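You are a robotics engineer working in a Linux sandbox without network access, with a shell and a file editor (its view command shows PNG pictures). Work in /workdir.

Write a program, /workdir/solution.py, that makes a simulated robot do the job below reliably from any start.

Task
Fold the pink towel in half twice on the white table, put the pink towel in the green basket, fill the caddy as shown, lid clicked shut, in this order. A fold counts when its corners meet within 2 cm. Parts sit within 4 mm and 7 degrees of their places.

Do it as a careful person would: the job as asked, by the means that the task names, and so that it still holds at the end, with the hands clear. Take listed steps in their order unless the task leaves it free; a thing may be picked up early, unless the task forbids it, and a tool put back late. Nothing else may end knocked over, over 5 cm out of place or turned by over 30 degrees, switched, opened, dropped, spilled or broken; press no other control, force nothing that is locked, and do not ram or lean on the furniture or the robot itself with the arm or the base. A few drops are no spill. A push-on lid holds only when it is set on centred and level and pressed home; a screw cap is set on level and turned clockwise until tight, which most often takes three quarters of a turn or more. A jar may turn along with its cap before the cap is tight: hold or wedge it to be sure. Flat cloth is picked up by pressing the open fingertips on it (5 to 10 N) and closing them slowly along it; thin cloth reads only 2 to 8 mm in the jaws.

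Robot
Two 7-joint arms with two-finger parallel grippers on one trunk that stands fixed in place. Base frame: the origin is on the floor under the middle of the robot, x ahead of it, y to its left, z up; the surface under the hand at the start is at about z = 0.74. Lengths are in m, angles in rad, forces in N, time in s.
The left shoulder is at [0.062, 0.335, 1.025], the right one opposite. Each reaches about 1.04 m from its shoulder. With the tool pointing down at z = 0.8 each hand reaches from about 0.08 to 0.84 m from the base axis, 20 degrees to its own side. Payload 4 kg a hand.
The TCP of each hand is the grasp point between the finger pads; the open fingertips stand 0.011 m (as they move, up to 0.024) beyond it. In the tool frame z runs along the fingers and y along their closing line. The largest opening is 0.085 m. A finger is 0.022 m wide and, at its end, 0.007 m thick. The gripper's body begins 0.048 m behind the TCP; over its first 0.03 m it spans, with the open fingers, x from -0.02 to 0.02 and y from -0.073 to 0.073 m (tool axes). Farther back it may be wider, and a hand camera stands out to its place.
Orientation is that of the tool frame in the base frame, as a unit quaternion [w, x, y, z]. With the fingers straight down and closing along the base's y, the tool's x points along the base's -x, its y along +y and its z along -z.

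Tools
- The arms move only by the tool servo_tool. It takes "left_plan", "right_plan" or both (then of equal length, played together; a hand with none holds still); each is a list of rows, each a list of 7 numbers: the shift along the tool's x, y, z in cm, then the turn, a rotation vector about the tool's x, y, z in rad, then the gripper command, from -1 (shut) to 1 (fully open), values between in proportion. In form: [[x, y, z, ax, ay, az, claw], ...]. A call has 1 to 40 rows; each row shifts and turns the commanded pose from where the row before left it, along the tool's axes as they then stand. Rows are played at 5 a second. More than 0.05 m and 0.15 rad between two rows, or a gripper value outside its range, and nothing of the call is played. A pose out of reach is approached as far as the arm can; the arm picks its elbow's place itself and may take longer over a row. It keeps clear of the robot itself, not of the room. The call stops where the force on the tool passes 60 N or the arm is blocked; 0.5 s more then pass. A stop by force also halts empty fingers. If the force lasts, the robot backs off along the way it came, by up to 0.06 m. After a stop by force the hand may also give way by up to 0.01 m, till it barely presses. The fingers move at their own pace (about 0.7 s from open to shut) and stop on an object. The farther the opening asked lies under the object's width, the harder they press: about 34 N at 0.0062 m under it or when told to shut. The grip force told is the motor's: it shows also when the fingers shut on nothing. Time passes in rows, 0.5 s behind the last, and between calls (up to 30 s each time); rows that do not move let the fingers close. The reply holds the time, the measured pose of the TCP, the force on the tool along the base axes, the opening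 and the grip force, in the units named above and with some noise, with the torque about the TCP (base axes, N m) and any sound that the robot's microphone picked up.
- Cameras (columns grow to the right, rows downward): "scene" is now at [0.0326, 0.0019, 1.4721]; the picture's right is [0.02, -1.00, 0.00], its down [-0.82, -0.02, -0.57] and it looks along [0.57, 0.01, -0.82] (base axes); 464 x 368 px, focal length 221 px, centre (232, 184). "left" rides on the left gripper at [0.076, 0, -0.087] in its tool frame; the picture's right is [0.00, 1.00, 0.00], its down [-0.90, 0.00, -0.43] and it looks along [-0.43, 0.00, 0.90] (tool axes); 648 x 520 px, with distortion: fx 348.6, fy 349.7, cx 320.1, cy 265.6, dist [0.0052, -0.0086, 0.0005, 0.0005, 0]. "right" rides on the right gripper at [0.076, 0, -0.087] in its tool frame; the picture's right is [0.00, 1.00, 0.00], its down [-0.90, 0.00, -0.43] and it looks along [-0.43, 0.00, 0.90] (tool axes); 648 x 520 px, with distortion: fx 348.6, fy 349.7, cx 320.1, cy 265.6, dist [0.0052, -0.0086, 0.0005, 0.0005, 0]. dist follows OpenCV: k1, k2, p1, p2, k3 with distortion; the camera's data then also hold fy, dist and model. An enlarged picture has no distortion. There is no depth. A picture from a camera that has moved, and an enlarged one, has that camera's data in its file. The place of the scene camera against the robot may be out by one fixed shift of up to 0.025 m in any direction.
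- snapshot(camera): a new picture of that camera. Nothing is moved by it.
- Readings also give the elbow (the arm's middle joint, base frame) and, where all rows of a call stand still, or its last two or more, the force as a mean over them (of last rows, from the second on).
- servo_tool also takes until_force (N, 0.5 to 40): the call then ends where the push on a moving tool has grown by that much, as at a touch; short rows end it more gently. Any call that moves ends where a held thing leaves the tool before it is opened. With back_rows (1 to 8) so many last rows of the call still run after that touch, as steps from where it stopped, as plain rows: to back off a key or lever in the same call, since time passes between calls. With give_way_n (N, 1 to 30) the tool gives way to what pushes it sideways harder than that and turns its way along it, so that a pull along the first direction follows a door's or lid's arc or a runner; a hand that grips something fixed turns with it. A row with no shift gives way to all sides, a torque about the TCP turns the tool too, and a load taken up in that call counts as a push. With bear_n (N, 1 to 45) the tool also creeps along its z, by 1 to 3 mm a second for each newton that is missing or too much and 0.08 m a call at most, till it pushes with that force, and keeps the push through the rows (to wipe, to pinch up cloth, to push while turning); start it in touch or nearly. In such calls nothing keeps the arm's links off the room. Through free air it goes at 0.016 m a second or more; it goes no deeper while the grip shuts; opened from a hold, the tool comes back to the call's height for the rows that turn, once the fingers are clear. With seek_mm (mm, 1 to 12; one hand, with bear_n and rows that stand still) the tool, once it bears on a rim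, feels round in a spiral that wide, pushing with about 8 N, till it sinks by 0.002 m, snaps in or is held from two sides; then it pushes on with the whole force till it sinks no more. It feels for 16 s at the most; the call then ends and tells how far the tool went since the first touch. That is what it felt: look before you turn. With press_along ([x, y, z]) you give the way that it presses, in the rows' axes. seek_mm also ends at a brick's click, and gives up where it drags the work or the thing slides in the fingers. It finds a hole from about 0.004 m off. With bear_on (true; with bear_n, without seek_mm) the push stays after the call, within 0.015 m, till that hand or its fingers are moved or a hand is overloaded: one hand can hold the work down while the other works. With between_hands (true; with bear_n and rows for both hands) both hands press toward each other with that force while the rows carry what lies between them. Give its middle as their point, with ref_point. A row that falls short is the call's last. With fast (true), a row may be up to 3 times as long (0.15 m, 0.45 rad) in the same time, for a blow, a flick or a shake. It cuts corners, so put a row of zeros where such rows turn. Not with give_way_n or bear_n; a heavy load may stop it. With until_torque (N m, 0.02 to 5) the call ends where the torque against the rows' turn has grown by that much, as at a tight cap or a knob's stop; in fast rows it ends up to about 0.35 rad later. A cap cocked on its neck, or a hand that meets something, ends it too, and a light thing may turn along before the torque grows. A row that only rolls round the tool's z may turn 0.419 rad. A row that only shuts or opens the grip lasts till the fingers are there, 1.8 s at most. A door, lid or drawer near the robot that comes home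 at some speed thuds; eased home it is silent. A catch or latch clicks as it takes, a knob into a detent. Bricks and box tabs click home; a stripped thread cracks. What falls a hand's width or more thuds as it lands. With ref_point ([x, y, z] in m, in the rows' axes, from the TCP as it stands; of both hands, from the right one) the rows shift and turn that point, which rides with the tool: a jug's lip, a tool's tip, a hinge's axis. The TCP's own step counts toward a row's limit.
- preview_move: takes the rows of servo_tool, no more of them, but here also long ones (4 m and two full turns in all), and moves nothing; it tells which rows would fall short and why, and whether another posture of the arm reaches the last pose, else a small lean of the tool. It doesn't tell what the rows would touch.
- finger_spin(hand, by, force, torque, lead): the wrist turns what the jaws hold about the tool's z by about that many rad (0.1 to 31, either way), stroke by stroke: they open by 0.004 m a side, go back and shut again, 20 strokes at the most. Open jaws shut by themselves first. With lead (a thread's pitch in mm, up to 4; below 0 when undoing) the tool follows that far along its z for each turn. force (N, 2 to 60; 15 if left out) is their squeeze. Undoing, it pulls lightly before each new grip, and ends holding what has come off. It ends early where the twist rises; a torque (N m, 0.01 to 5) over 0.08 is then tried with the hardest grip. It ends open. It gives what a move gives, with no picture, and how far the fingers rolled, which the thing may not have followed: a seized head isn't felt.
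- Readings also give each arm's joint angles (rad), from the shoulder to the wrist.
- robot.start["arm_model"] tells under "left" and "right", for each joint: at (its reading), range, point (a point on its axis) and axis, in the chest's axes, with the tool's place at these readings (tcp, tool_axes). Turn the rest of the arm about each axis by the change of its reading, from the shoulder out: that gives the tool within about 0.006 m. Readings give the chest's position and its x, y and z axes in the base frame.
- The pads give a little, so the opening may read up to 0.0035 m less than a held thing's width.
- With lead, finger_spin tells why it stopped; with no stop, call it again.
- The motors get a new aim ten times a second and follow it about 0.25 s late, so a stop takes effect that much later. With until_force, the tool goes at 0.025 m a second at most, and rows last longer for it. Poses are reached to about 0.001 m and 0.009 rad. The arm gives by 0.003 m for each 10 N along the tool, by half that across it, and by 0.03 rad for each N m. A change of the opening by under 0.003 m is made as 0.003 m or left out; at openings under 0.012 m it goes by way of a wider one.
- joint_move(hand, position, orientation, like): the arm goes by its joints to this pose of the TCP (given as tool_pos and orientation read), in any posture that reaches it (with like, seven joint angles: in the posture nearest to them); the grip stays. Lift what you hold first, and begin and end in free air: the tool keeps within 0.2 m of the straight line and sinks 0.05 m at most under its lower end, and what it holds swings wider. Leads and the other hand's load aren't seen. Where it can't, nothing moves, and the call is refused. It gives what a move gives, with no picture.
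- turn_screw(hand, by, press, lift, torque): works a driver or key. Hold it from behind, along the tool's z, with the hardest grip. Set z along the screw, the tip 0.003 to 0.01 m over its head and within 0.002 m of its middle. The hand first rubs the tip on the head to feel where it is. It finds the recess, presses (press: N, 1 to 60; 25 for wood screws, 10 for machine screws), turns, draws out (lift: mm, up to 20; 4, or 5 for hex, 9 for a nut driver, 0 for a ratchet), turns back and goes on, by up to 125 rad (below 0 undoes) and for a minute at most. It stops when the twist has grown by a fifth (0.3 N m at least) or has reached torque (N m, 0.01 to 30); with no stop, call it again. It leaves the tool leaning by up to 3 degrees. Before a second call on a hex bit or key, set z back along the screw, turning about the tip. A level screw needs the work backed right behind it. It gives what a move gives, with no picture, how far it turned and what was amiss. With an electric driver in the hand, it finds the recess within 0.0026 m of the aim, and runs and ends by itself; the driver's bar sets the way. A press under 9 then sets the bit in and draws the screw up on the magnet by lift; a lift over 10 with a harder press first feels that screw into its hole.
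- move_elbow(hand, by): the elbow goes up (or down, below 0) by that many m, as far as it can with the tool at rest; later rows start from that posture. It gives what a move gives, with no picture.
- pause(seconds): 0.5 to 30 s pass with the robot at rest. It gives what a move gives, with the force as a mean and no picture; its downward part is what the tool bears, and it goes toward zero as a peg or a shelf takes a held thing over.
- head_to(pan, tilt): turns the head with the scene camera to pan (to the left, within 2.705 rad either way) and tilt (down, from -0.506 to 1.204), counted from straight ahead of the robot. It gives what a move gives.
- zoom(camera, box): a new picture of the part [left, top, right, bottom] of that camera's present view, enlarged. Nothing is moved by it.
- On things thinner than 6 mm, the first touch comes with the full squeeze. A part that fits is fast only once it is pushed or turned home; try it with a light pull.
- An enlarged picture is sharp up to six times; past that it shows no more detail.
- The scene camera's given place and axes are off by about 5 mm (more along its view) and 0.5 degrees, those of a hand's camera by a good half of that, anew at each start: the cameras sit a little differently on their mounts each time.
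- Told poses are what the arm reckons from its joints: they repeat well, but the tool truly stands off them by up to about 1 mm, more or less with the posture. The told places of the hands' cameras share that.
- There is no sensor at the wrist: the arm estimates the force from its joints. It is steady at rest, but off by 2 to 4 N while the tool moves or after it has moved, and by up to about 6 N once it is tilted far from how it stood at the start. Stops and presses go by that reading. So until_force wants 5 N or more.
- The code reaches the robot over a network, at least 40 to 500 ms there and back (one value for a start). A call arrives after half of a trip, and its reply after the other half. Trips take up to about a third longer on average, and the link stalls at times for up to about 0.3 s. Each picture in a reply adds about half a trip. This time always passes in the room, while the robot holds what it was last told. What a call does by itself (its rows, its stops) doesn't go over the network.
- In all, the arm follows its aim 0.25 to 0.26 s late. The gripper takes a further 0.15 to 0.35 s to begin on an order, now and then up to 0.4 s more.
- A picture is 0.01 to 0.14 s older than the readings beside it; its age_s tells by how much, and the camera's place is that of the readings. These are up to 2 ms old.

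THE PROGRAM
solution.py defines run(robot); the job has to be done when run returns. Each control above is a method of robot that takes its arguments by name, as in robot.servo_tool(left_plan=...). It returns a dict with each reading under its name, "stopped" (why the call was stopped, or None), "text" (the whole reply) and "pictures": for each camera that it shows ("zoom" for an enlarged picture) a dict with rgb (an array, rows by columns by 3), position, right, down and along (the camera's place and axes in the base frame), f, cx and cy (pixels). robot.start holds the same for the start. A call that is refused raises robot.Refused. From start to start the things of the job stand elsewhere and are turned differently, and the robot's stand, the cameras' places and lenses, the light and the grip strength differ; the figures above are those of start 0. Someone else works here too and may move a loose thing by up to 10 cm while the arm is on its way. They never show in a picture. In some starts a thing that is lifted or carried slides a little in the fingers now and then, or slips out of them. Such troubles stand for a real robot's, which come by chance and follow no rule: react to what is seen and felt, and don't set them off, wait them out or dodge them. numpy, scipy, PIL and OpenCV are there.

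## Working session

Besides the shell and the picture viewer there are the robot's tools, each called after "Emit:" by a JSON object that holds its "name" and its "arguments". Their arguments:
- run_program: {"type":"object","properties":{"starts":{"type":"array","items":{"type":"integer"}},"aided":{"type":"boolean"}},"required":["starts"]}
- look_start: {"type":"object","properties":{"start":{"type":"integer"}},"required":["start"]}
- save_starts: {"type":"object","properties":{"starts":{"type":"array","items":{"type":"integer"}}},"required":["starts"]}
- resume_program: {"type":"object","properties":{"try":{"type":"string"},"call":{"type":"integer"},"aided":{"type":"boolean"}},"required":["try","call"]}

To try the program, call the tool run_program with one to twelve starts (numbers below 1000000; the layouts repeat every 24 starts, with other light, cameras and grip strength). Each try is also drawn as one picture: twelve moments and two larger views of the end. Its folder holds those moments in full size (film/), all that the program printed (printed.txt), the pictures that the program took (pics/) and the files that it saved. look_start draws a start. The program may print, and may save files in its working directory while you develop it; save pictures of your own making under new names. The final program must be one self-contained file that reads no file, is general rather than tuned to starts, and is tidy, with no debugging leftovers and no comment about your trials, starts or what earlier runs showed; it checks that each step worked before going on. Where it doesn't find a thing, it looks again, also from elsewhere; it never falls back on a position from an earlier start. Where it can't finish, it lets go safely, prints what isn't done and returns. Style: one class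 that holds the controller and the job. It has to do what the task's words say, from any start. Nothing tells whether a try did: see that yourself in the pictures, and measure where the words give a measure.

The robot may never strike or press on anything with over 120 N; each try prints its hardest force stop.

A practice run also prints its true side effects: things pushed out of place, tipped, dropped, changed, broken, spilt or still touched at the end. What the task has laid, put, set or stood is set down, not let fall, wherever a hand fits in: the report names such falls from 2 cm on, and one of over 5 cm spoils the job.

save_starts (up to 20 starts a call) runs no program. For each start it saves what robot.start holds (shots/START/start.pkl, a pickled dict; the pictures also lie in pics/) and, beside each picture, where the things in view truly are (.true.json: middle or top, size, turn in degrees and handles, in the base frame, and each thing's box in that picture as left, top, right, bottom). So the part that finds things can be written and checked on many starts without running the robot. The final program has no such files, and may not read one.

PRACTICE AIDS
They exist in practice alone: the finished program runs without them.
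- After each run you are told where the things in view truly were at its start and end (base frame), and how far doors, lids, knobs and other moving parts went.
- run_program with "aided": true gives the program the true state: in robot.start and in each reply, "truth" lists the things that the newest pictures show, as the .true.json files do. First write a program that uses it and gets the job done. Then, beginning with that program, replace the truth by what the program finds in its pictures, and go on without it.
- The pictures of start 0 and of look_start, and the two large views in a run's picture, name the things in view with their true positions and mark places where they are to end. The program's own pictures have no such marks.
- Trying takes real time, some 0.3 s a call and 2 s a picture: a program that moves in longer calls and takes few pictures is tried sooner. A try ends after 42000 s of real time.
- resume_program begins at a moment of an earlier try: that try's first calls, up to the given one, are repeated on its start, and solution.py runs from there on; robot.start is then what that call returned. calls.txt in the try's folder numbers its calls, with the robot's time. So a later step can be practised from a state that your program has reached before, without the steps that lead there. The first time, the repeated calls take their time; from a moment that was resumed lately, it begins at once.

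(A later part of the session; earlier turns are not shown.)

```bash
cd /workdir; cat src/b1_view.py src/b2_things.py src/b4_cloth.py src/d_look.py src/g_whole.py
```

```text
def camera_axes(picture):
    return np.array([picture["right"], picture["down"], picture["along"]], float)


def lens(picture):
    matrix = np.array([[picture["f"], 0, picture["cx"]], [0, picture.get("fy", picture["f"]), picture["cy"]], [0, 0, 1]])
    return matrix, np.array(picture.get("dist", [0.0] * 5), float)


def project(picture, points):
    """Pixels of points of the base frame; what lies behind the camera falls far outside the picture."""
    local = (np.asarray(points, float) - picture["position"]) @ camera_axes(picture).T
    matrix, (k1, k2, p1, p2, k3) = lens(picture)
    x, y = (np.clip(local[..., i] / np.maximum(local[..., 2], 1e-4), -2, 2) for i in (0, 1))
    r2 = x * x + y * y
    radial = 1 + r2 * (k1 + r2 * (k2 + r2 * k3))
    x, y = (x * radial + 2 * p1 * x * y + p2 * (r2 + 2 * x * x), y * radial + p1 * (r2 + 2 * y * y) + 2 * p2 * x * y)
    pixels = np.stack([x * matrix[0, 0] + matrix[0, 2], y * matrix[1, 1] + matrix[1, 2]], -1)
    pixels[(local[..., 2] < 0.01) | (r2 > 3)] = -1e4
    return pixels


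def rays(picture, pixels):
    flat = cv2.undistortPoints(np.asarray(pixels, float).reshape(-1, 1, 2), *lens(picture)).reshape(-1, 2)
    return np.column_stack([flat, np.ones(len(flat))]) @ camera_axes(picture)


def on_plane(picture, pixels, z):
    lines = rays(picture, pixels)
    return picture["position"] + lines * ((z - picture["position"][2]) / np.minimum(lines[:, 2], -1e-3))[:, None]


def sample(image, pixels, outside=0):
    """The image's values at pixels (rows by columns by 2)."""
    pixels = np.asarray(pixels, np.float32)
    return cv2.remap(image, pixels[..., 0], pixels[..., 1], cv2.INTER_LINEAR, borderValue=(outside,) * 3)


def loft(rings):
    """Points round a convex body, from rings of (height, half length, half width, corner radius)."""
    angles = np.radians([quarter + step for quarter in (0, 90, 180, 270) for step in (0, 15, 30, 45, 60, 75, 90)])
    signs = np.repeat([[1, 1], [-1, 1], [-1, -1], [1, -1]], 7, axis=0)
    return np.vstack([np.column_stack([signs * [x - r, y - r] + r * np.column_stack([np.cos(angles), np.sin(angles)]),
                                       np.full(len(angles), z)]) for z, x, y, r in rings])


def rounded_box(x, y, height, r):
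    edge = [(0, r), (0.3 * r, 0.3 * r), (r, 0)]
    return loft([(z, x - inset, y - inset, r - inset) for rise, inset in edge for z in (rise, height - rise)])


def skin(thing):
    """Points close together all round a thing."""
    return np.vstack([np.linspace(piece, np.roll(piece, -1, 0), 12).reshape(-1, 3) for piece in thing.pieces])


def caddy_edges():
    """The edges of the caddy's top: points, the way from the top over the edge, and whether a hole lies there."""
    found = []
    for middle, half, hole in (((0, 0), CADDY[:2] / 2, 0), (PARTS["dish"].place, (0.0435, 0.0292), 0),
                               (PARTS["comb"].place, (0.0152, 0.0042), 1)):
        for side in (np.array([1, 0]), np.array([0, 1]), np.array([-1, 0]), np.array([0, -1])):
            length = abs(across(side) @ half) - 0.002
            for s in np.linspace(-length, length, int(length / (0.0015 if hole else 0.003)) + 1):
                found.append([*(middle + side * half + s * across(side)), CADDY[2], *(-side if hole else side), hole])
    for key, radius in (("mug", 0.0266), ("tube", 0.0162), ("brush", 0.0081)):
        for angle in np.linspace(0, 2 * math.pi, 14 + int(700 * radius), endpoint=False):
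            found.append([*(PARTS[key].place + radius * way(angle)), CADDY[2], *-way(angle), 1])
    found = np.array(found)
    return found[:, :3], np.column_stack([found[:, 3:5], np.zeros(len(found))]), found[:, 5] > 0


# Colours: the range of hue (degrees) and of saturation.
COLOURS = {"blue": (205, 226, 0.50, 2), "light blue": (172, 217, 0.17, 0.52), "yellow": (38, 66, 0.24, 2),
           "red": (-8, 10, 0.38, 2), "green": (95, 175, 0.22, 2), "brown": (7, 30, 0.22, 0.66),
           "orange": (14, 46, 0.36, 2), "pink": (-42, -7, 0.2, 0.7), "mint": (92, 178, 0.125, 2)}

# The parts in the leaflet's order, each in its own frame with the origin under its foot. pieces: convex bodies;
# core: points inside its coloured portion; cover: the share of its outline that has its colour; turns: the turns that
# leave it the same (0: all); place: where it goes in the caddy's frame; rim and seat: the heights over the table at
# which its foot goes in and comes to rest; grip: the height of the fingertips over its foot, and its width there;
# facing: the camera's heading against it; nestle: the side of its hole against which it is stood, if it can't stand.
PARTS = {
    "dish": SimpleNamespace(
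        name="soap dish", colour="blue", cover=1.0, turns=2, place=np.array([-0.0717, 0.0]),
        rim=0.036, seat=0.030, grip=0.0085, width=0.056, facing=0.0, nestle=0,
        pieces=[np.vstack([rounded_box(0.0422, 0.0277, 0.0135, 0.003), loft([(0.0195, 0.0394, 0.0249, 0.001)])])],
        core=[(x, y, 0.012) for x in (-0.036, -0.012, 0.012, 0.036) for y in (-0.022, 0, 0.022)]),
    "soap": SimpleNamespace(
        name="soap", colour="yellow", cover=1.0, turns=2, place=np.array([-0.0717, 0.0]),
        rim=0.0495, seat=0.034, grip=0.0165, width=0.04, facing=0.0, nestle=0,
        pieces=[rounded_box(0.034, 0.02, 0.027, 0.006)],
        core=[(x, y, 0.018) for x in (-0.029, 0, 0.029) for y in (-0.016, 0, 0.016)]),
    "lid": SimpleNamespace(
        name="lid", colour="light blue", cover=1.0, turns=2, place=np.array([-0.0717, 0.0]),
        rim=0.0495, seat=0.044, grip=0.005, width=0.056, facing=0.0, nestle=0,
        pieces=[rounded_box(0.0425, 0.028, 0.023, 0.0035)],
        core=[(x, y, 0.018) for x in (-0.037, -0.012, 0.012, 0.037) for y in (-0.023, 0, 0.023)]),
    "mug": SimpleNamespace(
        name="mug", colour="red", cover=1.0, turns=0, place=np.array([0.0092, 0.0]),
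        rim=0.036, seat=0.006, grip=0.055, width=0.056, facing=0.0, nestle=0,
        pieces=[loft([(z, r, r, r) for z, r in ((0, 0.022), (0.003, 0.0245), (0.088, 0.0285))])],
        core=[(*(0.021 * way(k * math.pi / 3)), z) for k in range(6) for z in (0.012, 0.078)]),
    "tube": SimpleNamespace(
        name="toothpaste", colour="mint", cover=0.36, turns=2, place=np.array([0.0642, 0.0]),
        rim=0.036, seat=0.006, grip=0.092, width=0.011, facing=0.0, nestle=0,
        pieces=[loft([(0, 0.0135, 0.0118, 0.011), (0.002, 0.015, 0.0132, 0.0125), (0.022, 0.015, 0.0132, 0.0125),
                      (0.043, 0.016, 0.0122, 0.0122), (0.061, 0.0175, 0.0104, 0.0104), (0.124, 0.0225, 0.001, 0.001)])],
        core=[(*(0.011 * way(k * math.pi / 2)), z) for k in range(4) for z in (0.008, 0.052)]
        + [(x, 0, 0.121) for x in (-0.018, -0.006, 0.006, 0.018)]),
    "comb": SimpleNamespace(
        name="comb", colour="brown", cover=0.8, turns=1, place=np.array([0.103, 0.020]),
        rim=0.036, seat=0.006, grip=0.117, width=0.006, facing=math.pi, nestle=1,
        pieces=[rounded_box(0.014, 0.003, 0.15, 0.002)],
        core=[(x, 0, z) for x in (-0.01, 0, 0.01) for z in (0.045, 0.08, 0.11, 0.143)]),
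    "brush": SimpleNamespace(
        name="toothbrush", colour="orange", cover=0.9, turns=1, place=np.array([0.1033, -0.018]),
        rim=0.036, seat=0.006, grip=0.146, width=0.011, facing=math.pi / 2, nestle=-1,
        pieces=[loft([(z, r, r, r) for z, r in ((0, 0.004), (0.004, 0.0065), (0.092, 0.0065), (0.126, 0.0028))]),
                loft([(z, 0.0028, 0.0028, 0.0028) for z in (0.126, 0.151)]),
                rounded_box(0.0054, 0.0028, 0.027, 0.002) + [0, 0, 0.151]],
        core=[(0, 0, z) for z in (0.05, 0.065, 0.08, 0.095, 0.11, 0.13, 0.145)]),
}
THINGS = {**PARTS, "caddy": SimpleNamespace(name="caddy", turns=2, grip=0.008, width=0.078, facing=0.0,
                                            pieces=[rounded_box(0.124, 0.039, 0.036, 0.001)])}
TABLE_Z = 0.74
TRAY_Z = 0.744
TRAY = np.array([0.24, 0.30])
DISH_ON_TRAY = np.array([-0.054, -0.095])
RIM_Z = 0.78
CLOTH_Z = 0.744
TOWEL = np.array([0.338, 0.258])
CADDY = np.array([0.248, 0.078, 0.036])
CADDY_EDGES = caddy_edges()

# Ways to take a corner of the towel: how far from its tip, with what opening and how leant the fingers come down,
# how deep and how hard, the height under which they have to get, how far they then ease off, the height at which its
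# outline lies, and the range of the gap between the shut fingers.
ACROSS = {"depth": 0.738, "force": 14, "ceiling": 0.77, "ease": 0.0, "level": CLOTH_Z, "gaps": (0.0013, 0.03),
          "leans": {"left": 0.15, "right": 0.15}}
GRABS = {name: SimpleNamespace(**{**ACROSS, **values}) for name, values in {
    "first": {"bite": 0.02, "width": 0.045, "depth": 0.7405, "leans": {"left": 0.0}},
    "top": {"bite": 0.04, "width": 0.036, "depth": 0.744, "force": 6, "ceiling": 0.82, "ease": 0.002,
            "gaps": (0.0013, 0.0062), "leans": {"left": 0.0}},
    "single": {"bite": 0.016, "width": 0.058},
    "one layer": {"bite": 0.0, "width": 0.045, "gaps": (0.002, 0.03)},
    "two layers": {"bite": 0.0, "width": 0.06, "gaps": (0.008, 0.03)},
    "stack": {"bite": 0.055, "width": 0.078, "ceiling": 0.79, "gaps": (0.013, 0.04), "leans": {"left": 0.0}}}.items()}
LANE_MARGINS = (0.042, 0.022)
LANE_DEPTH = 0.335
HELD_GAP = 0.0013
HANGING_LENGTH = 0.405

# The towel's shapes: the size along x and y; the height of the outline; by what share of its area, and how far inward
# and outward, it may miss a rectangle; how much its near half, which the fingers may have creased, counts.
OPEN = SimpleNamespace(size=TOWEL, level=CLOTH_Z, slack=0.16, play=(-0.014, 0.028), near_weight=0.05)
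HALVED = SimpleNamespace(size=np.array([0.261, 0.175]), level=0.747, slack=0.12, play=(-0.014, 0.014), near_weight=1.0)
QUARTERED = SimpleNamespace(size=np.array([0.133, 0.175]), level=0.754, slack=0.18, play=(-0.018, 0.018), near_weight=1.0)

# The folds. aside: how far from the middle the hands pinch; lead: how far the pinch is shifted away from the robot,
# since the lower half falls behind as it is laid down; hanging: how far the halves hang down; leans: how the fingers
# point ahead on the way down; end: where in the lane the crease comes to lie.
FIRST_FOLD = SimpleNamespace(aside=0.085, grab=GRABS["one layer"], lead=0.002, hanging=0.155,
                             leans=(1.55, 1.55, 1.55, 1.3, 0.9, 0.7), end=0.08)
SECOND_FOLD = SimpleNamespace(aside=0.06, grab=GRABS["two layers"], lead=0.001, hanging=0.115,
                              leans=(1.55, 1.55, 1.5, 1.3, 1.0, 0.8), end=0.12)
LAYING = (1.48, 1.12), (1.42, 0.97), (0.97, 0.77), (0.58, 0.45), (0.2, 0.13), (0, 0)
LAG_PER_LEAN = 0.0045
def patches(picture, colour, middle, half, z, cell=0.001):
    """The outlines of a colour's patches on a level, largest first, each with whether its points are true edges."""
    grid = lattice(middle, half, cell)
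    mask = cv2.GaussianBlur(laid_out(picture, tint(picture, colour), grid, z), (0, 0), 0.001 / cell) > 0.5
    seen = cv2.erode(np.uint8(laid_out(picture, picture["open"], grid, z) > 0.99), np.ones((5, 5)), borderValue=0)
    disc = cv2.getStructuringElement(cv2.MORPH_ELLIPSE, (int(0.004 / cell) | 1,) * 2)
    mask = cv2.morphologyEx(cv2.morphologyEx(np.uint8(mask), cv2.MORPH_CLOSE, disc), cv2.MORPH_OPEN, disc)
    rings = sorted(cv2.findContours(mask, cv2.RETR_EXTERNAL, cv2.CHAIN_APPROX_NONE)[0], key=cv2.contourArea, reverse=True)
    return [(grid[ring[:, 0, 1], ring[:, 0, 0]], seen[ring[:, 0, 1], ring[:, 0, 0]] > 0)
            for ring in rings if cv2.contourArea(ring) * cell ** 2 > 0.001]


def area(outline):
    return cv2.contourArea(np.float32(outline))


def bounding_box(outline):
    """The middle of the smallest rectangle round an outline, its size along about x and about y, and its yaw."""
    corners = cv2.boxPoints(cv2.minAreaRect(np.float32(outline * 1000))) / 1000
    yaw = wrap(heading(corners[1] - corners[0]), math.pi / 2)
    return corners.mean(0).astype(float), np.ptp(corners @ turn([0, 0, yaw])[:2, :2], axis=0), yaw


def corners_of(outline, seen, arm=0.036):
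    """An outline's outer corners: the tip, the way inward, the angle, and how far its sides are from straight."""
    run = np.concatenate([[0], np.cumsum(np.linalg.norm(np.diff(outline[::3], axis=0), axis=1))])
    along = np.arange(0, run[-1], 0.002)
    points = np.column_stack([np.interp(along, run, values) for values in outline[::3].T])
    seen = np.interp(along, run, seen[::3]) > 0.99
    count = int(arm / 0.002)
    before, after = np.roll(points, count, 0) - points, np.roll(points, -count, 0) - points
    sense = np.sign(cv2.contourArea(np.float32(points), True))
    angles = np.arctan2(sense * (after[:, 0] * before[:, 1] - after[:, 1] * before[:, 0]),
                        np.sum(before * after, 1)) % (2 * math.pi)
    found = []
    for i in np.flatnonzero((angles <= ndimage.minimum_filter1d(angles, count | 1, mode="wrap")) & (angles < 2.4)):
        if not seen[(i + np.arange(-count * 2 // 3, count * 2 // 3)) % len(points)].all():
            continue
        sides = [points[(i + k * np.arange(3, count + 1)) % len(points)] for k in (-1, 1)]
        middles = [side.mean(0) for side in sides]
        ways = [np.linalg.svd(side - middle)[2][0] for side, middle in zip(sides, middles)]
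        ways = [line * np.sign(line @ (middle - points[i])) for line, middle in zip(ways, middles)]
        tip = middles[0] + ways[0] * np.linalg.lstsq(np.column_stack([ways[0], -ways[1]]), middles[1] - middles[0],
                                                     rcond=None)[0][0]
        blunt = np.linalg.norm(tip - points[i])
        found.append(SimpleNamespace(
            tip=points[i] + unit(tip - points[i]) * min(blunt, 0.004), inward=unit(ways[0] + ways[1]),
            angle=math.acos(np.clip(ways[0] @ ways[1], -1, 1)),
            flaw=max(np.std((side - middle) @ across(line)) for side, middle, line in zip(sides, middles, ways))
            + 0.2 * max(blunt - 0.004, 0)))
    return found


def towel_in(picture, middle, half, z=CLOTH_Z):
    """The towel's outline near a place and its corners."""
    found = patches(picture, "pink", middle, half, z)
    found = [patch for patch in found if area(patch[0]) > 0.2 * area(found[0][0])]
    return (found[0][0] if found else None), [corner for patch in found for corner in corners_of(*patch)]


def crease(picture, start, end):
    """How plainly a line shows on the cloth between two places, as the edge of an upper layer does."""
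    side = across(unit(end - start))
    strip = np.linspace(start, end, 30)[:, None] + np.arange(-0.02, 0.02, 0.001)[:, None] * side
    light = laid_out(picture, np.log(picture["smooth"].mean(2) + 20), strip, CLOTH_Z + 0.005)
    cloth = ndimage.minimum_filter1d(laid_out(picture, tint(picture, "pink"), strip, CLOTH_Z + 0.005), 7) > 0.5
    return np.median(np.max(cloth * ndimage.gaussian_filter(light, (1, 1.2), order=(0, 2)), 1))


def border(picture, start, end, reach, z):
    """The towel's straight edge near the line from start to end, with the cloth on its right: two points, or None."""
    along = unit(end - start)
    points = []
    for outline, seen in patches(picture, "pink", (start + end) / 2, math.dist(start, end) / 2 + reach + 0.02, z):
        tangents = (np.roll(outline, 4, 0) - np.roll(outline, -4, 0)) * np.sign(cv2.contourArea(np.float32(outline), True))
        share, aside = (outline - start) @ along / math.dist(start, end), (outline - start) @ across(along)
        keep = seen & (np.abs(share - 0.5) < 0.5) & (np.abs(aside) < reach)
        points += list(np.column_stack([share, aside])[keep & (tangents @ along > 0.85 * np.linalg.norm(tangents, axis=1))])
    if len(points) < 20:
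        return None
    share, aside = np.transpose(points)
    fit = optimize.least_squares(lambda ends: np.append(np.interp(share, [0, 1], ends) - aside, 0.05 * np.diff(ends)),
                                 [np.median(aside)] * 2, loss="cauchy", f_scale=0.002)
    return np.array([start, end]) + np.outer(fit.x, across(along))


def rectangle_in(picture, near, shape):
    """The middle and yaw of the rectangle of that shape which fits the towel, and whether the towel fills it evenly."""
    def local(values, points):
        return (points - values[:2]) @ turn([0, 0, values[2]])[:2, :2]

    def outside(values, points):
        return (np.abs(local(values, points)) - shape.size / 2).max(-1)

    found = patches(picture, "pink", near, 0.3, shape.level)
    if not found:
        raise RuntimeError("the towel is not to be seen")
    middle, _, yaw = bounding_box(found[0][0])
    values, points = np.append(middle, yaw), found[0][0][found[0][1]]
    weights = np.where(local(values, points)[:, 0] > 0.1 * shape.size[0], 1, shape.near_weight)
    for scale in (0.01, 0.002):
        values = optimize.least_squares(
            lambda values: np.sqrt(weights * np.log1p((outside(values, points) / scale) ** 2)), values).x
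    grid = lattice(middle, shape.size.max(), 0.002)
    seen, inside = laid_out(picture, picture["open"], grid, shape.level) > 0.99, outside(values, grid) < 0
    cloth = laid_out(picture, tint(picture, "pink"), grid, shape.level) > 0.5
    spread = local(values, found[0][0])
    overhang = np.array([-spread.min(0), spread.max(0)]) - shape.size / 2
    return values, (np.sum(seen & (cloth ^ inside)) < shape.slack * np.sum(seen & inside)
                    and shape.play[0] < overhang.min() and overhang.max() < shape.play[1])


def corner_at(corners, number):
    return SimpleNamespace(tip=corners[number], inward=unit(sum(unit(corners[number - k] - corners[number]) for k in (1, 3))))


    # ------------------------------------------------------------------ looking

    def picture(self, hand):
        """A new picture of a hand's camera, in which the fingers count as hiding."""
        picture = prepared(remounted(self.call("snapshot", camera=hand)["pictures"][hand], self.mount[hand]))
        return hidden(picture, [placed(self.pose(hand), body) for body in fingers(self.gap(hand))], 5)

    def look(self, hand, target, distance, yaw, pitch=0.25):
        """A picture of a place from above, which shows it just over the fingers."""
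        axes = tool_axes(yaw, pitch * way(yaw))
        tips = target - axes @ (CAMERA_PLACE + distance * np.array([-0.3, 0, 0.954]) - [0, 0, fingertip(FULL_OPENING)])
        place, axes, opening = self.reaching(hand, tips, yaw, pitch * way(yaw), FULL_OPENING)
        self.swing(hand, place, axes, opening)
        if np.linalg.norm(place - self.pose(hand)[0]) > 0.01:
            self.move(hand, place, axes)
        return self.picture(hand)

    def turn_head(self, target):
        sight = at(target, TABLE_Z) - self.scene["position"]
        self.call("head_to", pan=heading(sight), tilt=min(math.atan2(-sight[2], np.linalg.norm(sight[:2])), 1.2))
        self.scene = prepared(self.call("snapshot", camera="scene")["pictures"]["scene"])

    def overview(self, middle, half):
        """An enlarged picture of the scene camera round a place on the table."""
        target = at(middle - self.scene_shift, TABLE_Z)
        size = np.array(self.scene["open"].shape[::-1])
        reach = size * min(self.scene["f"] * half / np.linalg.norm(target - self.scene["position"]) / size[1], 0.5)
        centre = np.clip(project(self.scene, [target])[0], reach, size - reach)
        zoom = self.call("zoom", camera="scene", box=[*map(float, centre - reach), *map(float, centre + reach)])
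        picture = prepared(zoom["pictures"]["zoom"])
        return {**picture, "position": picture["position"] + at(self.scene_shift, 0)}

    def sight(self, colour, middle, half, least):
        """About where the largest patch of a colour lies; the head turns further till it sees one, then a hand looks."""
        for aside in (0.0, 0.3, -0.3, None):
            if aside is None:
                picture = self.look("left" if middle[1] > 0.1 else "right", at(middle, TABLE_Z), 0.5, 0.0)
            else:
                self.turn_head(middle + [0, aside])
                picture = self.overview(middle, max(half))
            found = patches(picture, colour, middle, half, TABLE_Z + 0.02, 0.003)
            if found and area(found[0][0]) > least:
                return bounding_box(found[0][0])[0]
        raise RuntimeError(f"nothing {colour} is to be seen on the table")

    def find_basket(self, near):
        """Notes the middle, size and yaw of the basket's rim."""
        for yaw in (0.0, -0.7, 0.7, 0.0):
            found = patches(self.look("left", at(near, RIM_Z), 0.4, yaw), "green", near, 0.3, RIM_Z, 0.002)
            if found:
                near, size, _ = self.basket = bounding_box(found[0][0])
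                if size.min() > 0.19 and found[0][1].mean() > 0.8:
                    return
        raise RuntimeError("the green basket is not to be found")

    def find_parts(self, keys, near, half):
        """Notes where parts stand near a place, looking from more sides while one is missing."""
        pictures, missing = [], list(keys)
        for yaws in ((0.0, 1.2), (-1.2,), (0.6,)):
            pictures += [self.look("right", at(near, TRAY_Z + 0.03), 0.4, yaw) for yaw in yaws]
            for key in list(missing):
                pose, belief = find_part(PARTS[key], pictures, near, half)
                if belief > 0.25:
                    self.loose[key] = (pose[0], self.tray[1]) if self.tray and PARTS[key].nestle else pose
                    missing.remove(key)
            if not missing:
                break
        return missing

    def survey(self):
        """Finds the basket, the tray and the parts, and the lane between them in which the towel is folded."""
        self.park(*HANDS)
        near = self.sight("green", np.array([0.5, 0.25]), (0.3, 0.6), 0.01)
        dish = self.sight("blue", near - [0.04, 0.6], (0.15, 0.4), 0.0012)
        self.find_basket(near)
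        if "dish" in self.find_parts(PARTS, dish + [0.095, -0.02], (0.17, 0.24)):
            raise RuntimeError("the soap dish is not to be found")
        yaw = wrap(heading(self.loose["dish"][1][:, 0]) + math.pi / 2, math.pi) - math.pi / 2
        self.tray = standing(placed(standing(self.loose["dish"][0], 0, yaw), at(-DISH_ON_TRAY, 0)), TABLE_Z, yaw)
        self.mark_lane()
        self.caddy_spot = np.array([max(self.lane.front + 0.07, 0.41), self.tray[0][1] - 0.34])
        self.turn_head(self.lane.middle)

    def mark_lane(self):
        middle, size, yaw = self.basket
        rim = placed(standing(middle, 0, yaw), block((-size[0] / 2, size[0] / 2), [-size[1] / 2], [0]))
        edge = placed(self.tray, block([-TRAY[0] / 2], (-TRAY[1] / 2, TRAY[1] / 6), [0]))
        left, right = rim[:, 1].min(), edge[:, 1].max()
        front = max(middle[0] - size[0] / 2, 0.29)
        self.lane = SimpleNamespace(left=left, right=right, front=front,
                                    middle=np.array([front + 0.15, max(left - 0.2, (left + right) / 2 - 0.012)]))

    # ------------------------------------------------------------------ the whole job

    def hands_free(self):
        """Lowers whatever a hand still holds till it rests, lets go and takes the hands up."""
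        for hand in HANDS:
            if self.holds(hand):
                self.shift(hand, (CLOTH_Z + 0.02 - self.tips(hand)[2]) * UP, step=0.005, until_force=8)
            if self.opening[hand] == 0:
                self.move(hand, opening=min(self.gap(hand) + 0.03, FULL_OPENING), rest=1)
        self.rise(*HANDS)

    def do_towel(self, todo):
        slid = self.clear_lane()
        try:
            self.fold_and_stow()
            del todo[:2]
        finally:
            self.hands_free()
            if slid > 0.03:
                self.slide_basket(-slid)

    def work(self):
        todo = ["fold the towel", "put the towel in the basket"] + [f"set in the {part.name}" for part in PARTS.values()]
        try:
            self.survey()
            self.do_towel(todo)
            self.park("left")
            self.measure_caddy()
            self.find_parts(PARTS, self.tray[0][:2], (0.2, 0.26))
            for key in PARTS:
                self.fill(key)
                del todo[0]
        except (RuntimeError, self.robot.Refused) as failure:
            print(f"Stopped, because {failure}. Not done: {', '.join(todo)}.")
        self.hands_free()
```

```bash
cd /workdir; cat src/f_parts.py
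```

```text
    # ------------------------------------------------------------------ taking and moving things

    def ground(self, key, xy):
        """The height at which a thing's foot stands at a place."""
        if key in PARTS and self.caddy is not None and math.dist(seated(PARTS[key], self.caddy)[0][:2], xy[:2]) < 0.02:
            return TABLE_Z + PARTS[key].seat
        on_tray = key in PARTS and np.all(np.abs(placed(inverse(self.tray), at(xy, 0))[:2]) < TRAY / 2)
        return TRAY_Z if on_tray else TABLE_Z

    def surroundings(self, key):
        """Points on every thing but one, by thing."""
        poses = {**self.loose, **{other: seated(PARTS[other], self.caddy) for other in self.filled}}
        return {other: placed(pose, skin(THINGS[other])) for other, pose in poses.items() if other != key}

    def seen(self, key, pictures, half):
        """A thing's pose near where it was last seen, or None if the pictures don't bear one out."""
        near = self.loose[key][0]
        if key == "caddy":
            pose, share, count = find_caddy(pictures[-1:], near, half)
            return pose if share > 0.45 and count > 70 else None
        part = PARTS[key]
        pose, belief = find_part(part, pictures, near, half, self.ground(key, near))
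        if belief < 0.25:
            return None
        yaw, sway = heading(pose[1][:, 0]), 0.015 * (key == "comb")
        if part.nestle:
            yaw = heading((self.tray if self.ground(key, pose[0]) == TRAY_Z else self.loose[key])[1][:, 0])
        return part_fit(part, pictures, standing(pose[0], self.ground(key, pose[0]), yaw),
                        (0.003, 0.003, 0, sway, sway, 0.1 * (part.turns == 2)), reaches=(6, 4, 3, 3))[0]

    def best_grip(self, key):
        """How the fingers have most room round a thing: their turn against it, their waypoint, the nearest neighbour."""
        thing, pose = THINGS[key], self.loose[key]
        others = {other: columns(points) for other, points in self.surroundings(key).items()
                  if np.linalg.norm((points - pose[0])[:, :2], axis=1).min() < 0.14}
        options = []
        for angle, offset, slack, pitch in itertools.product(
                thing.facing + np.linspace(0, 2 * math.pi, thing.turns or 16, endpoint=False),
                (0, 0.012, -0.012) if thing.turns == 2 else (0,), (0.024, 0.012),
                (0, 0.2, -0.2, 0.4, -0.4) if thing.turns == 2 else (0,)):
            yaw, tips = heading(pose[1][:, 0]) + angle, placed(pose, [offset, 0, thing.grip])
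            lifted = self.reaching("right", tips + 0.06 * UP, yaw, pitch * way(yaw), thing.width, way(yaw))[:2]
            tilt, roll = np.linalg.norm(lifted[1][:2, 2]), abs(self.roll("right", *lifted))
            grip = (tips + 0.011 * tilt * UP - fingertip(thing.width) * lifted[1][:, 2], lifted[1],
                    min(thing.width + slack, FULL_OPENING))
            space, neighbour = min([(0.01, "")] + [(room(*grip, points), other) for other, points in others.items()])
            cost = (0.3 * abs(offset) - 0.2 * slack - space + 0.025 * tilt + 0.0003 * roll
                    + max(self.posture("right", *lifted)[1], 0) + 0.2 * max(roll - WRIST_ROLL, 0))
            options.append(SimpleNamespace(cost=cost, angle=angle, grip=grip, space=space, neighbour=neighbour))
        return min(options, key=lambda option: option.cost)

    def locate(self, key):
        """Looks at a thing from the side on which the fingers will close, and from further sides if need be."""
        pose = self.loose[key]
        outward = heading(pose[0] - self.shoulder["right"])
        yaw = outward + wrap(heading(self.best_grip(key).grip[1][:, 1]) - outward, math.pi)
        for distance, angle, half in ((0.3, yaw, 0.13), (0.4, outward, 0.22), (0.4, outward + 1.2, 0.3)):
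            picture = self.look("right", pose[0] + 0.5 * THINGS[key].grip * UP, distance, angle,
                                -0.2 * (key == "tube"))
            found = self.seen(key, [picture], half)
            if found is not None:
                self.loose[key] = found
                return [picture]
        raise RuntimeError(f"the {THINGS[key].name} does not stand where it can be seen")

    def close_in(self, key, aside):
        """Brings the open fingers down round a thing; gives its turn against them, or None if it isn't between them."""
        pictures = self.locate(key)
        plan = self.best_grip(key)
        if plan.space < 0.002 and plan.neighbour in ("mug", "tube") and plan.neighbour in self.loose:
            self.set_aside(plan.neighbour)
            return None
        place, axes, opening = plan.grip
        over = max(skin(THINGS[key])[:, 2].max() - THINGS[key].grip + 0.035, 0.07) * UP
        self.swing("right", place + over, axes, opening)
        self.follow({"right": [self.within_reach(place + over, axes)]}, step=0.03)
        pictures.append(self.picture("right"))
        found = self.seen(key, pictures, 0.015)
        if found is None or math.dist(found[0][:2], self.loose[key][0][:2]) > 0.015:
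            return None
        if THINGS[key].turns == 0:
            found = (found[0], self.loose[key][1])
        self.loose[key] = found
        plan = self.best_grip(key)
        place, axes, opening = plan.grip
        place = place + aside * axes[:, 1]
        self.follow({"right": [self.within_reach(place + over, axes, opening), (place + over - 0.025 * UP, axes, None)]})
        self.move("right", place, step=0.005, until_force=8)
        if self.pose("right")[0][2] - place[2] < 0.007 and self.still_there(key, self.loose[key], pictures[-1]):
            return plan.angle
        self.shift("right", over, step=0.02)
        return None

    def still_there(self, key, pose, before):
        """Whether a new picture shows a thing in its pose about as plainly as an earlier one did."""
        picture = self.picture("right")
        if key == "caddy":
            found, share, _ = caddy_fit([picture], pose)
            return share > 0.3 and math.dist(found[0], pose[0]) < 0.008
        others = [placed(seated(PARTS[other], self.caddy), piece) for other in self.filled if other == "comb"
                  for piece in PARTS[other].pieces]
        poses = [(pose[0] + aside * self.pose("right")[1][:, 1], pose[1]) for aside in (-0.002, 0.0, 0.002)]
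        now, then = (max(likeness(PARTS[key], [view], near) for near in poses)
                     for view in (hidden(picture, others), hidden(before, others)))
        return now > min(0.2, 0.5 * then - 0.1)

    def pick(self, key):
        """Takes a thing in the right hand and lifts it; gives its pose in the tool frame."""
        thing = THINGS[key]
        for aside in (0.0, 0.0, 0.004, -0.004, 0.0, 0.0):
            angle = self.close_in(key, aside)
            if angle is None:
                continue
            self.move("right", opening=0.0, rest=1)
            gripped_at = self.pose("right")
            place, axes = composed(inverse(gripped_at), self.loose[key])
            if abs(self.gap("right") - thing.width) < 0.006:
                self.shift("right", 0.06 * UP, step=0.015)
            if self.gap("right") > 0.4 * thing.width and self.pose("right")[0][2] - self.loose[key][0][2] > thing.grip + 0.04:
                pitch = math.atan2(-axes[0, 2], -axes[2, 2])
                square = turn([0, pitch, 0]) @ tool_axes(0) @ turn([0, 0, -(thing.facing if key in PARTS else angle)])
                held = (place + thing.grip * axes[:, 2]) * [1, 0, 1] - thing.grip * square[:, 2], square
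                self.loose[key] = composed(gripped_at, held)
                return held
            self.release(key)
        raise RuntimeError(f"the {thing.name} could not be gripped")

    def within_reach(self, place, axes, opening=None):
        """A waypoint of the right hand, leant a little if the arm doesn't reach it as it is."""
        opening = self.opening["right"] if opening is None else opening
        return self.reaching("right", place + fingertip(opening) * axes[:, 2], *yaw_and_lean(axes), opening)

    def bring(self, key, held, pose, **options):
        """Takes the held thing to a pose, or till it touches, and checks that it is still in the hand."""
        self.follow({"right": [self.within_reach(*composed(pose, inverse(held)))]}, **options)
        if self.gap("right") < 0.4 * THINGS[key].width:
            self.loose[key] = standing(composed(self.pose("right"), held)[0], TABLE_Z, heading(pose[1][:, 0]))
            raise RuntimeError(f"the {THINGS[key].name} slipped")

    def convey(self, key, held, goal):
        """Carries the held thing over all that stands on the way, to above a goal."""
        start = composed(self.pose("right"), held)
        points = np.vstack([start[0], goal[0], *self.surroundings(key).values()])
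        line = np.linspace(start[0], goal[0], 20)
        near = np.linalg.norm(points[:, None, :2] - line[:, :2], axis=2).min(1) < 0.1 + 0.08 * (key == "caddy")
        height = points[near, 2].max() + 0.025
        inward = 0.08 * (key == "caddy") * unit((self.shoulder["right"] - start[0]) * [1, 0, 0])
        self.bring(key, held, (at(start[0] + inward, height), start[1]), step=0.03)
        self.bring(key, held, (at(goal[0], height), goal[1]))

    def release(self, key):
        self.move("right", opening=min(THINGS[key].width + 0.016, FULL_OPENING), rest=1)
        self.shift("right", 0.07 * UP, step=0.02)

    def set_down(self, key, held, goal):
        self.convey(key, held, goal)
        self.bring(key, held, (goal[0] + 0.05 * UP, goal[1]))
        self.bring(key, held, (goal[0] - 0.005 * UP, goal[1]), step=0.004, until_force=7 + 3 * (key == "caddy"))
        self.release(key)
        self.loose[key] = goal

    def with_retries(self, key, step):
        """Picks a thing up and does a step with it; where that fails, the thing goes back and is picked up anew."""
        for _ in range(5):
            held = self.pick(key)
            origin = self.loose[key]
            try:
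                return step(held)
            except RuntimeError as setback:
                print("Trying again:", setback)
                if self.holds("right"):
                    self.set_down(key, held, origin)
                self.hands_free()
        raise RuntimeError(f"the {THINGS[key].name} is not in its place")

    def set_aside(self, key):
        """Stands a part on the free table behind the caddy's place."""
        spots = [self.caddy_spot + [0.15, aside] for aside in (0.08, -0.02)]
        others = np.vstack(list(self.surroundings(key).values()) or [[0, 0, 0]])[:, :2]
        spot = max(spots, key=lambda xy: min(np.linalg.norm(others - xy, axis=1).min(), 0.09))
        self.with_retries(key, lambda held: self.set_down(key, held, standing(spot, TABLE_Z, -math.pi / 2)))

    def clear_lane(self):
        """Makes room for the towel: parts that stand in the lane go aside, and the basket back by a little."""
        for key in ("mug", "tube"):
            if key in self.loose and self.loose[key][0][1] > self.lane.middle[1] + self.nearer()[1] - 0.27:
                self.set_aside(key)
        self.park("right")
        lack = TOWEL[1] + sum(LANE_MARGINS) + 0.035 - (self.lane.left - self.lane.right)
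        return self.slide_basket(min(lack, 0.095)) if lack > 0.005 else 0.0

    def slide_basket(self, by):
        """Pushes the basket to the left or the right, with both fingers against its inner wall; gives how far it went."""
        middle, size, yaw = self.basket
        side = across(way(yaw)) * np.sign(by)
        wall = middle + side * (size[1] / 2 - 0.018)
        start, end = (self.reaching("left", at(place, RIM_Z - 0.012), yaw - math.pi / 2, 0.35 * side * (by > 0),
                                    FULL_OPENING)
                      for place in (wall - 0.012 * side, wall + [0, by]))
        self.swing("left", *start)
        self.move("left", start[0] + 0.04 * UP, start[1])
        if self.move("left", *start, step=0.005, until_force=8) is None:
            self.move("left", *end, step=0.005, until_force=15)
        self.shift("left", at(-0.006 * side, 0.06), step=0.02)
        self.find_basket(middle + [0, by])
        self.mark_lane()
        return self.basket[0][1] - middle[1]

    def move_caddy(self):
        """Takes the caddy from behind the towel to the free end of the table, where it is filled."""
        self.loose["caddy"] = standing(self.in_lane(0.22, -0.03), TABLE_Z, 0.0)
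        goal = standing(self.caddy_spot, TABLE_Z, -math.pi / 2)
        self.with_retries("caddy", lambda held: self.set_down("caddy", held, goal))
        self.park("right")

    # ------------------------------------------------------------------ filling the caddy

    def measure_caddy(self):
        """Finds the caddy exactly, and how the right camera sits on its mount, from three sides."""
        self.locate("caddy")
        pose = self.loose["caddy"]
        pictures = [self.look("right", pose[0] + CADDY[2] * UP, 0.25, yaw, 0.3) for yaw in (math.pi / 2, 0, -math.pi / 2)]
        pose, mount, share, _ = fitted(pictures, caddy_matches, (at(pose[0], TABLE_Z), pose[1]),
                                       (0.005, 0.005, 0, 0, 0, 0.05), mount_doubt=(0.003,) * 3 + (0.005,) * 3)
        if share < 0.5:
            raise RuntimeError("the caddy's edges are not clear")
        self.caddy = self.loose["caddy"] = pose
        self.mount["right"] += mount

    def watch_caddy(self, picture):
        """Notes where the caddy is now; it looks all over the picture if the caddy has moved."""
        pose, share, count = caddy_fit([picture], self.caddy, self.filled)
        if share < 0.5:
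            pose, share, count = max((pose, share, count), find_caddy([picture], self.caddy[0], 0.12, self.filled),
                                     key=lambda candidate: candidate[1] * candidate[2])
        if share < 0.35 or count < 20:
            return False
        self.caddy = self.loose["caddy"] = (at(pose[0], TABLE_Z), pose[1])
        return True

    def in_hand(self, key, held):
        """The held part's pose in the tool frame as a new picture shows it, which also shows the caddy."""
        part, picture, tool = PARTS[key], self.picture("right"), self.pose("right")
        before = [placed(seated(PARTS[other], self.caddy), piece) for other in self.filled for piece in PARTS[other].pieces
                  if (PARTS[other].place - part.place) @ way(part.facing) > 0.02]
        slid, shifted = (part_fit(part, [hidden(picture, before)], composed(tool, held),
                                  (play, 0.0005, 0.004, 0.003, 0.006 * (part.grip > 0.05), 0.01),
                                  pivot=tool, reaches=(14, 8, 5, 3, 3)) for play in (0.0, 0.005))
        pose, _, share, _ = shifted if shifted[2] > slid[2] + 0.15 else slid
        self.watch_caddy(hidden(picture, [placed(pose, piece) for piece in part.pieces], 6))
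        return composed(inverse(tool), pose) if share > 0.3 else held, picture

    def over_place(self, key, height, ahead=0.0, aside=0.0):
        """The pose of a part over its place in the caddy; ahead counts towards the camera."""
        part = PARTS[key]
        return composed(self.caddy, (at(part.place + ahead * way(part.facing) + [0, aside], height),
                                     turn([-0.012 * part.nestle, 0, 0])))

    def insert(self, key, held):
        """Sets the held part into its place; where it meets the rim, it is lifted and tried a little further on."""
        part = PARTS[key]
        self.convey(key, held, self.over_place(key, 0.07))
        for height in (0.05, 0.016):
            held = self.in_hand(key, held)[0]
            self.bring(key, held, self.over_place(key, max(composed(self.pose("right"), held)[0][2] - TABLE_Z - 0.02, 0)))
            self.bring(key, held, self.over_place(key, part.rim + height), step=0.005 + 0.02 * (height > 0.02))
        for ahead in (0.0, 0.0, 0.002, -0.002, 0.004, -0.004, 0.006, -0.006):
            held = self.in_hand(key, held)[0]
            self.bring(key, held, self.over_place(key, part.rim + 0.01, ahead), step=0.004)
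            if part.nestle:
                self.bring(key, held, self.over_place(key, part.seat + 0.012, ahead), step=0.002, until_force=7)
            if not part.nestle or composed(self.pose("right"), held)[0][2] < TABLE_Z + part.seat + 0.016:
                if part.nestle:
                    self.bring(key, held, self.over_place(key, part.seat + 0.011, ahead, 0.0022 * part.nestle))
                self.bring(key, held, self.over_place(key, part.seat - 0.008, ahead, 0.0022 * part.nestle),
                           step=0.002, until_force=7)
                held, picture = self.in_hand(key, held)
                if composed(self.pose("right"), held)[0][2] < TABLE_Z + (part.rim + part.seat) / 2:
                    self.release(key)
                    return picture
            self.bring(key, held, self.over_place(key, part.rim + 0.016, ahead), step=0.005)
        raise RuntimeError(f"the {part.name} does not go in")

    def press_lid(self):
        """Presses the lid home with the fingertips, till it clicks."""
        self.move("right", opening=0.02)
        place, axes, _ = self.reaching("right", self.over_place("lid", PARTS["lid"].seat + 0.029)[0],
                                       heading(self.caddy[1][:, 0]), opening=0.02)
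        self.move("right", place, axes, step=0.02)
        self.move("right", place - 0.025 * UP, step=0.001, until_force=40)
        if "snap" not in self.heard:
            self.move("right", place - 0.022 * UP, step=0.001)
        self.move("right", place + 0.06 * UP, step=0.02)
        self.move("right", place + 0.06 * UP)
        if "snap" not in self.heard:
            raise RuntimeError("the lid did not click")

    def check_seat(self, key, before):
        """Checks that a part that was let go has stayed in its place, and measures those that have play there."""
        part = PARTS[key]
        goal = self.loose[key] = seated(part, self.caddy)
        if not self.still_there(key, goal, before):
            raise RuntimeError(f"the {part.name} does not sit in its place")
        if part.cover == 1:
            pose, _, share, _ = part_fit(part, [self.picture("right")], goal, (0.004, 0.004, 0, 0, 0, 0.1 * part.turns))
            if share > 0.5 and (math.dist(pose[0], goal[0]) > 0.0037 or pose[1][:, 0] @ goal[1][:, 0] < math.cos(0.11)):
                self.loose[key] = pose
                raise RuntimeError(f"the {part.name} sits askew")

    def fill(self, key):
        def step(held):
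            self.heard = ""
            self.check_seat(key, self.insert(key, held))
            if key == "lid":
                self.press_lid()

        if key not in self.loose and self.find_parts([key], self.tray[0][:2], 0.3):
            raise RuntimeError(f"the {PARTS[key].name} is not to be found")
        self.with_retries(key, step)
        del self.loose[key]
        self.filled.append(key)
```

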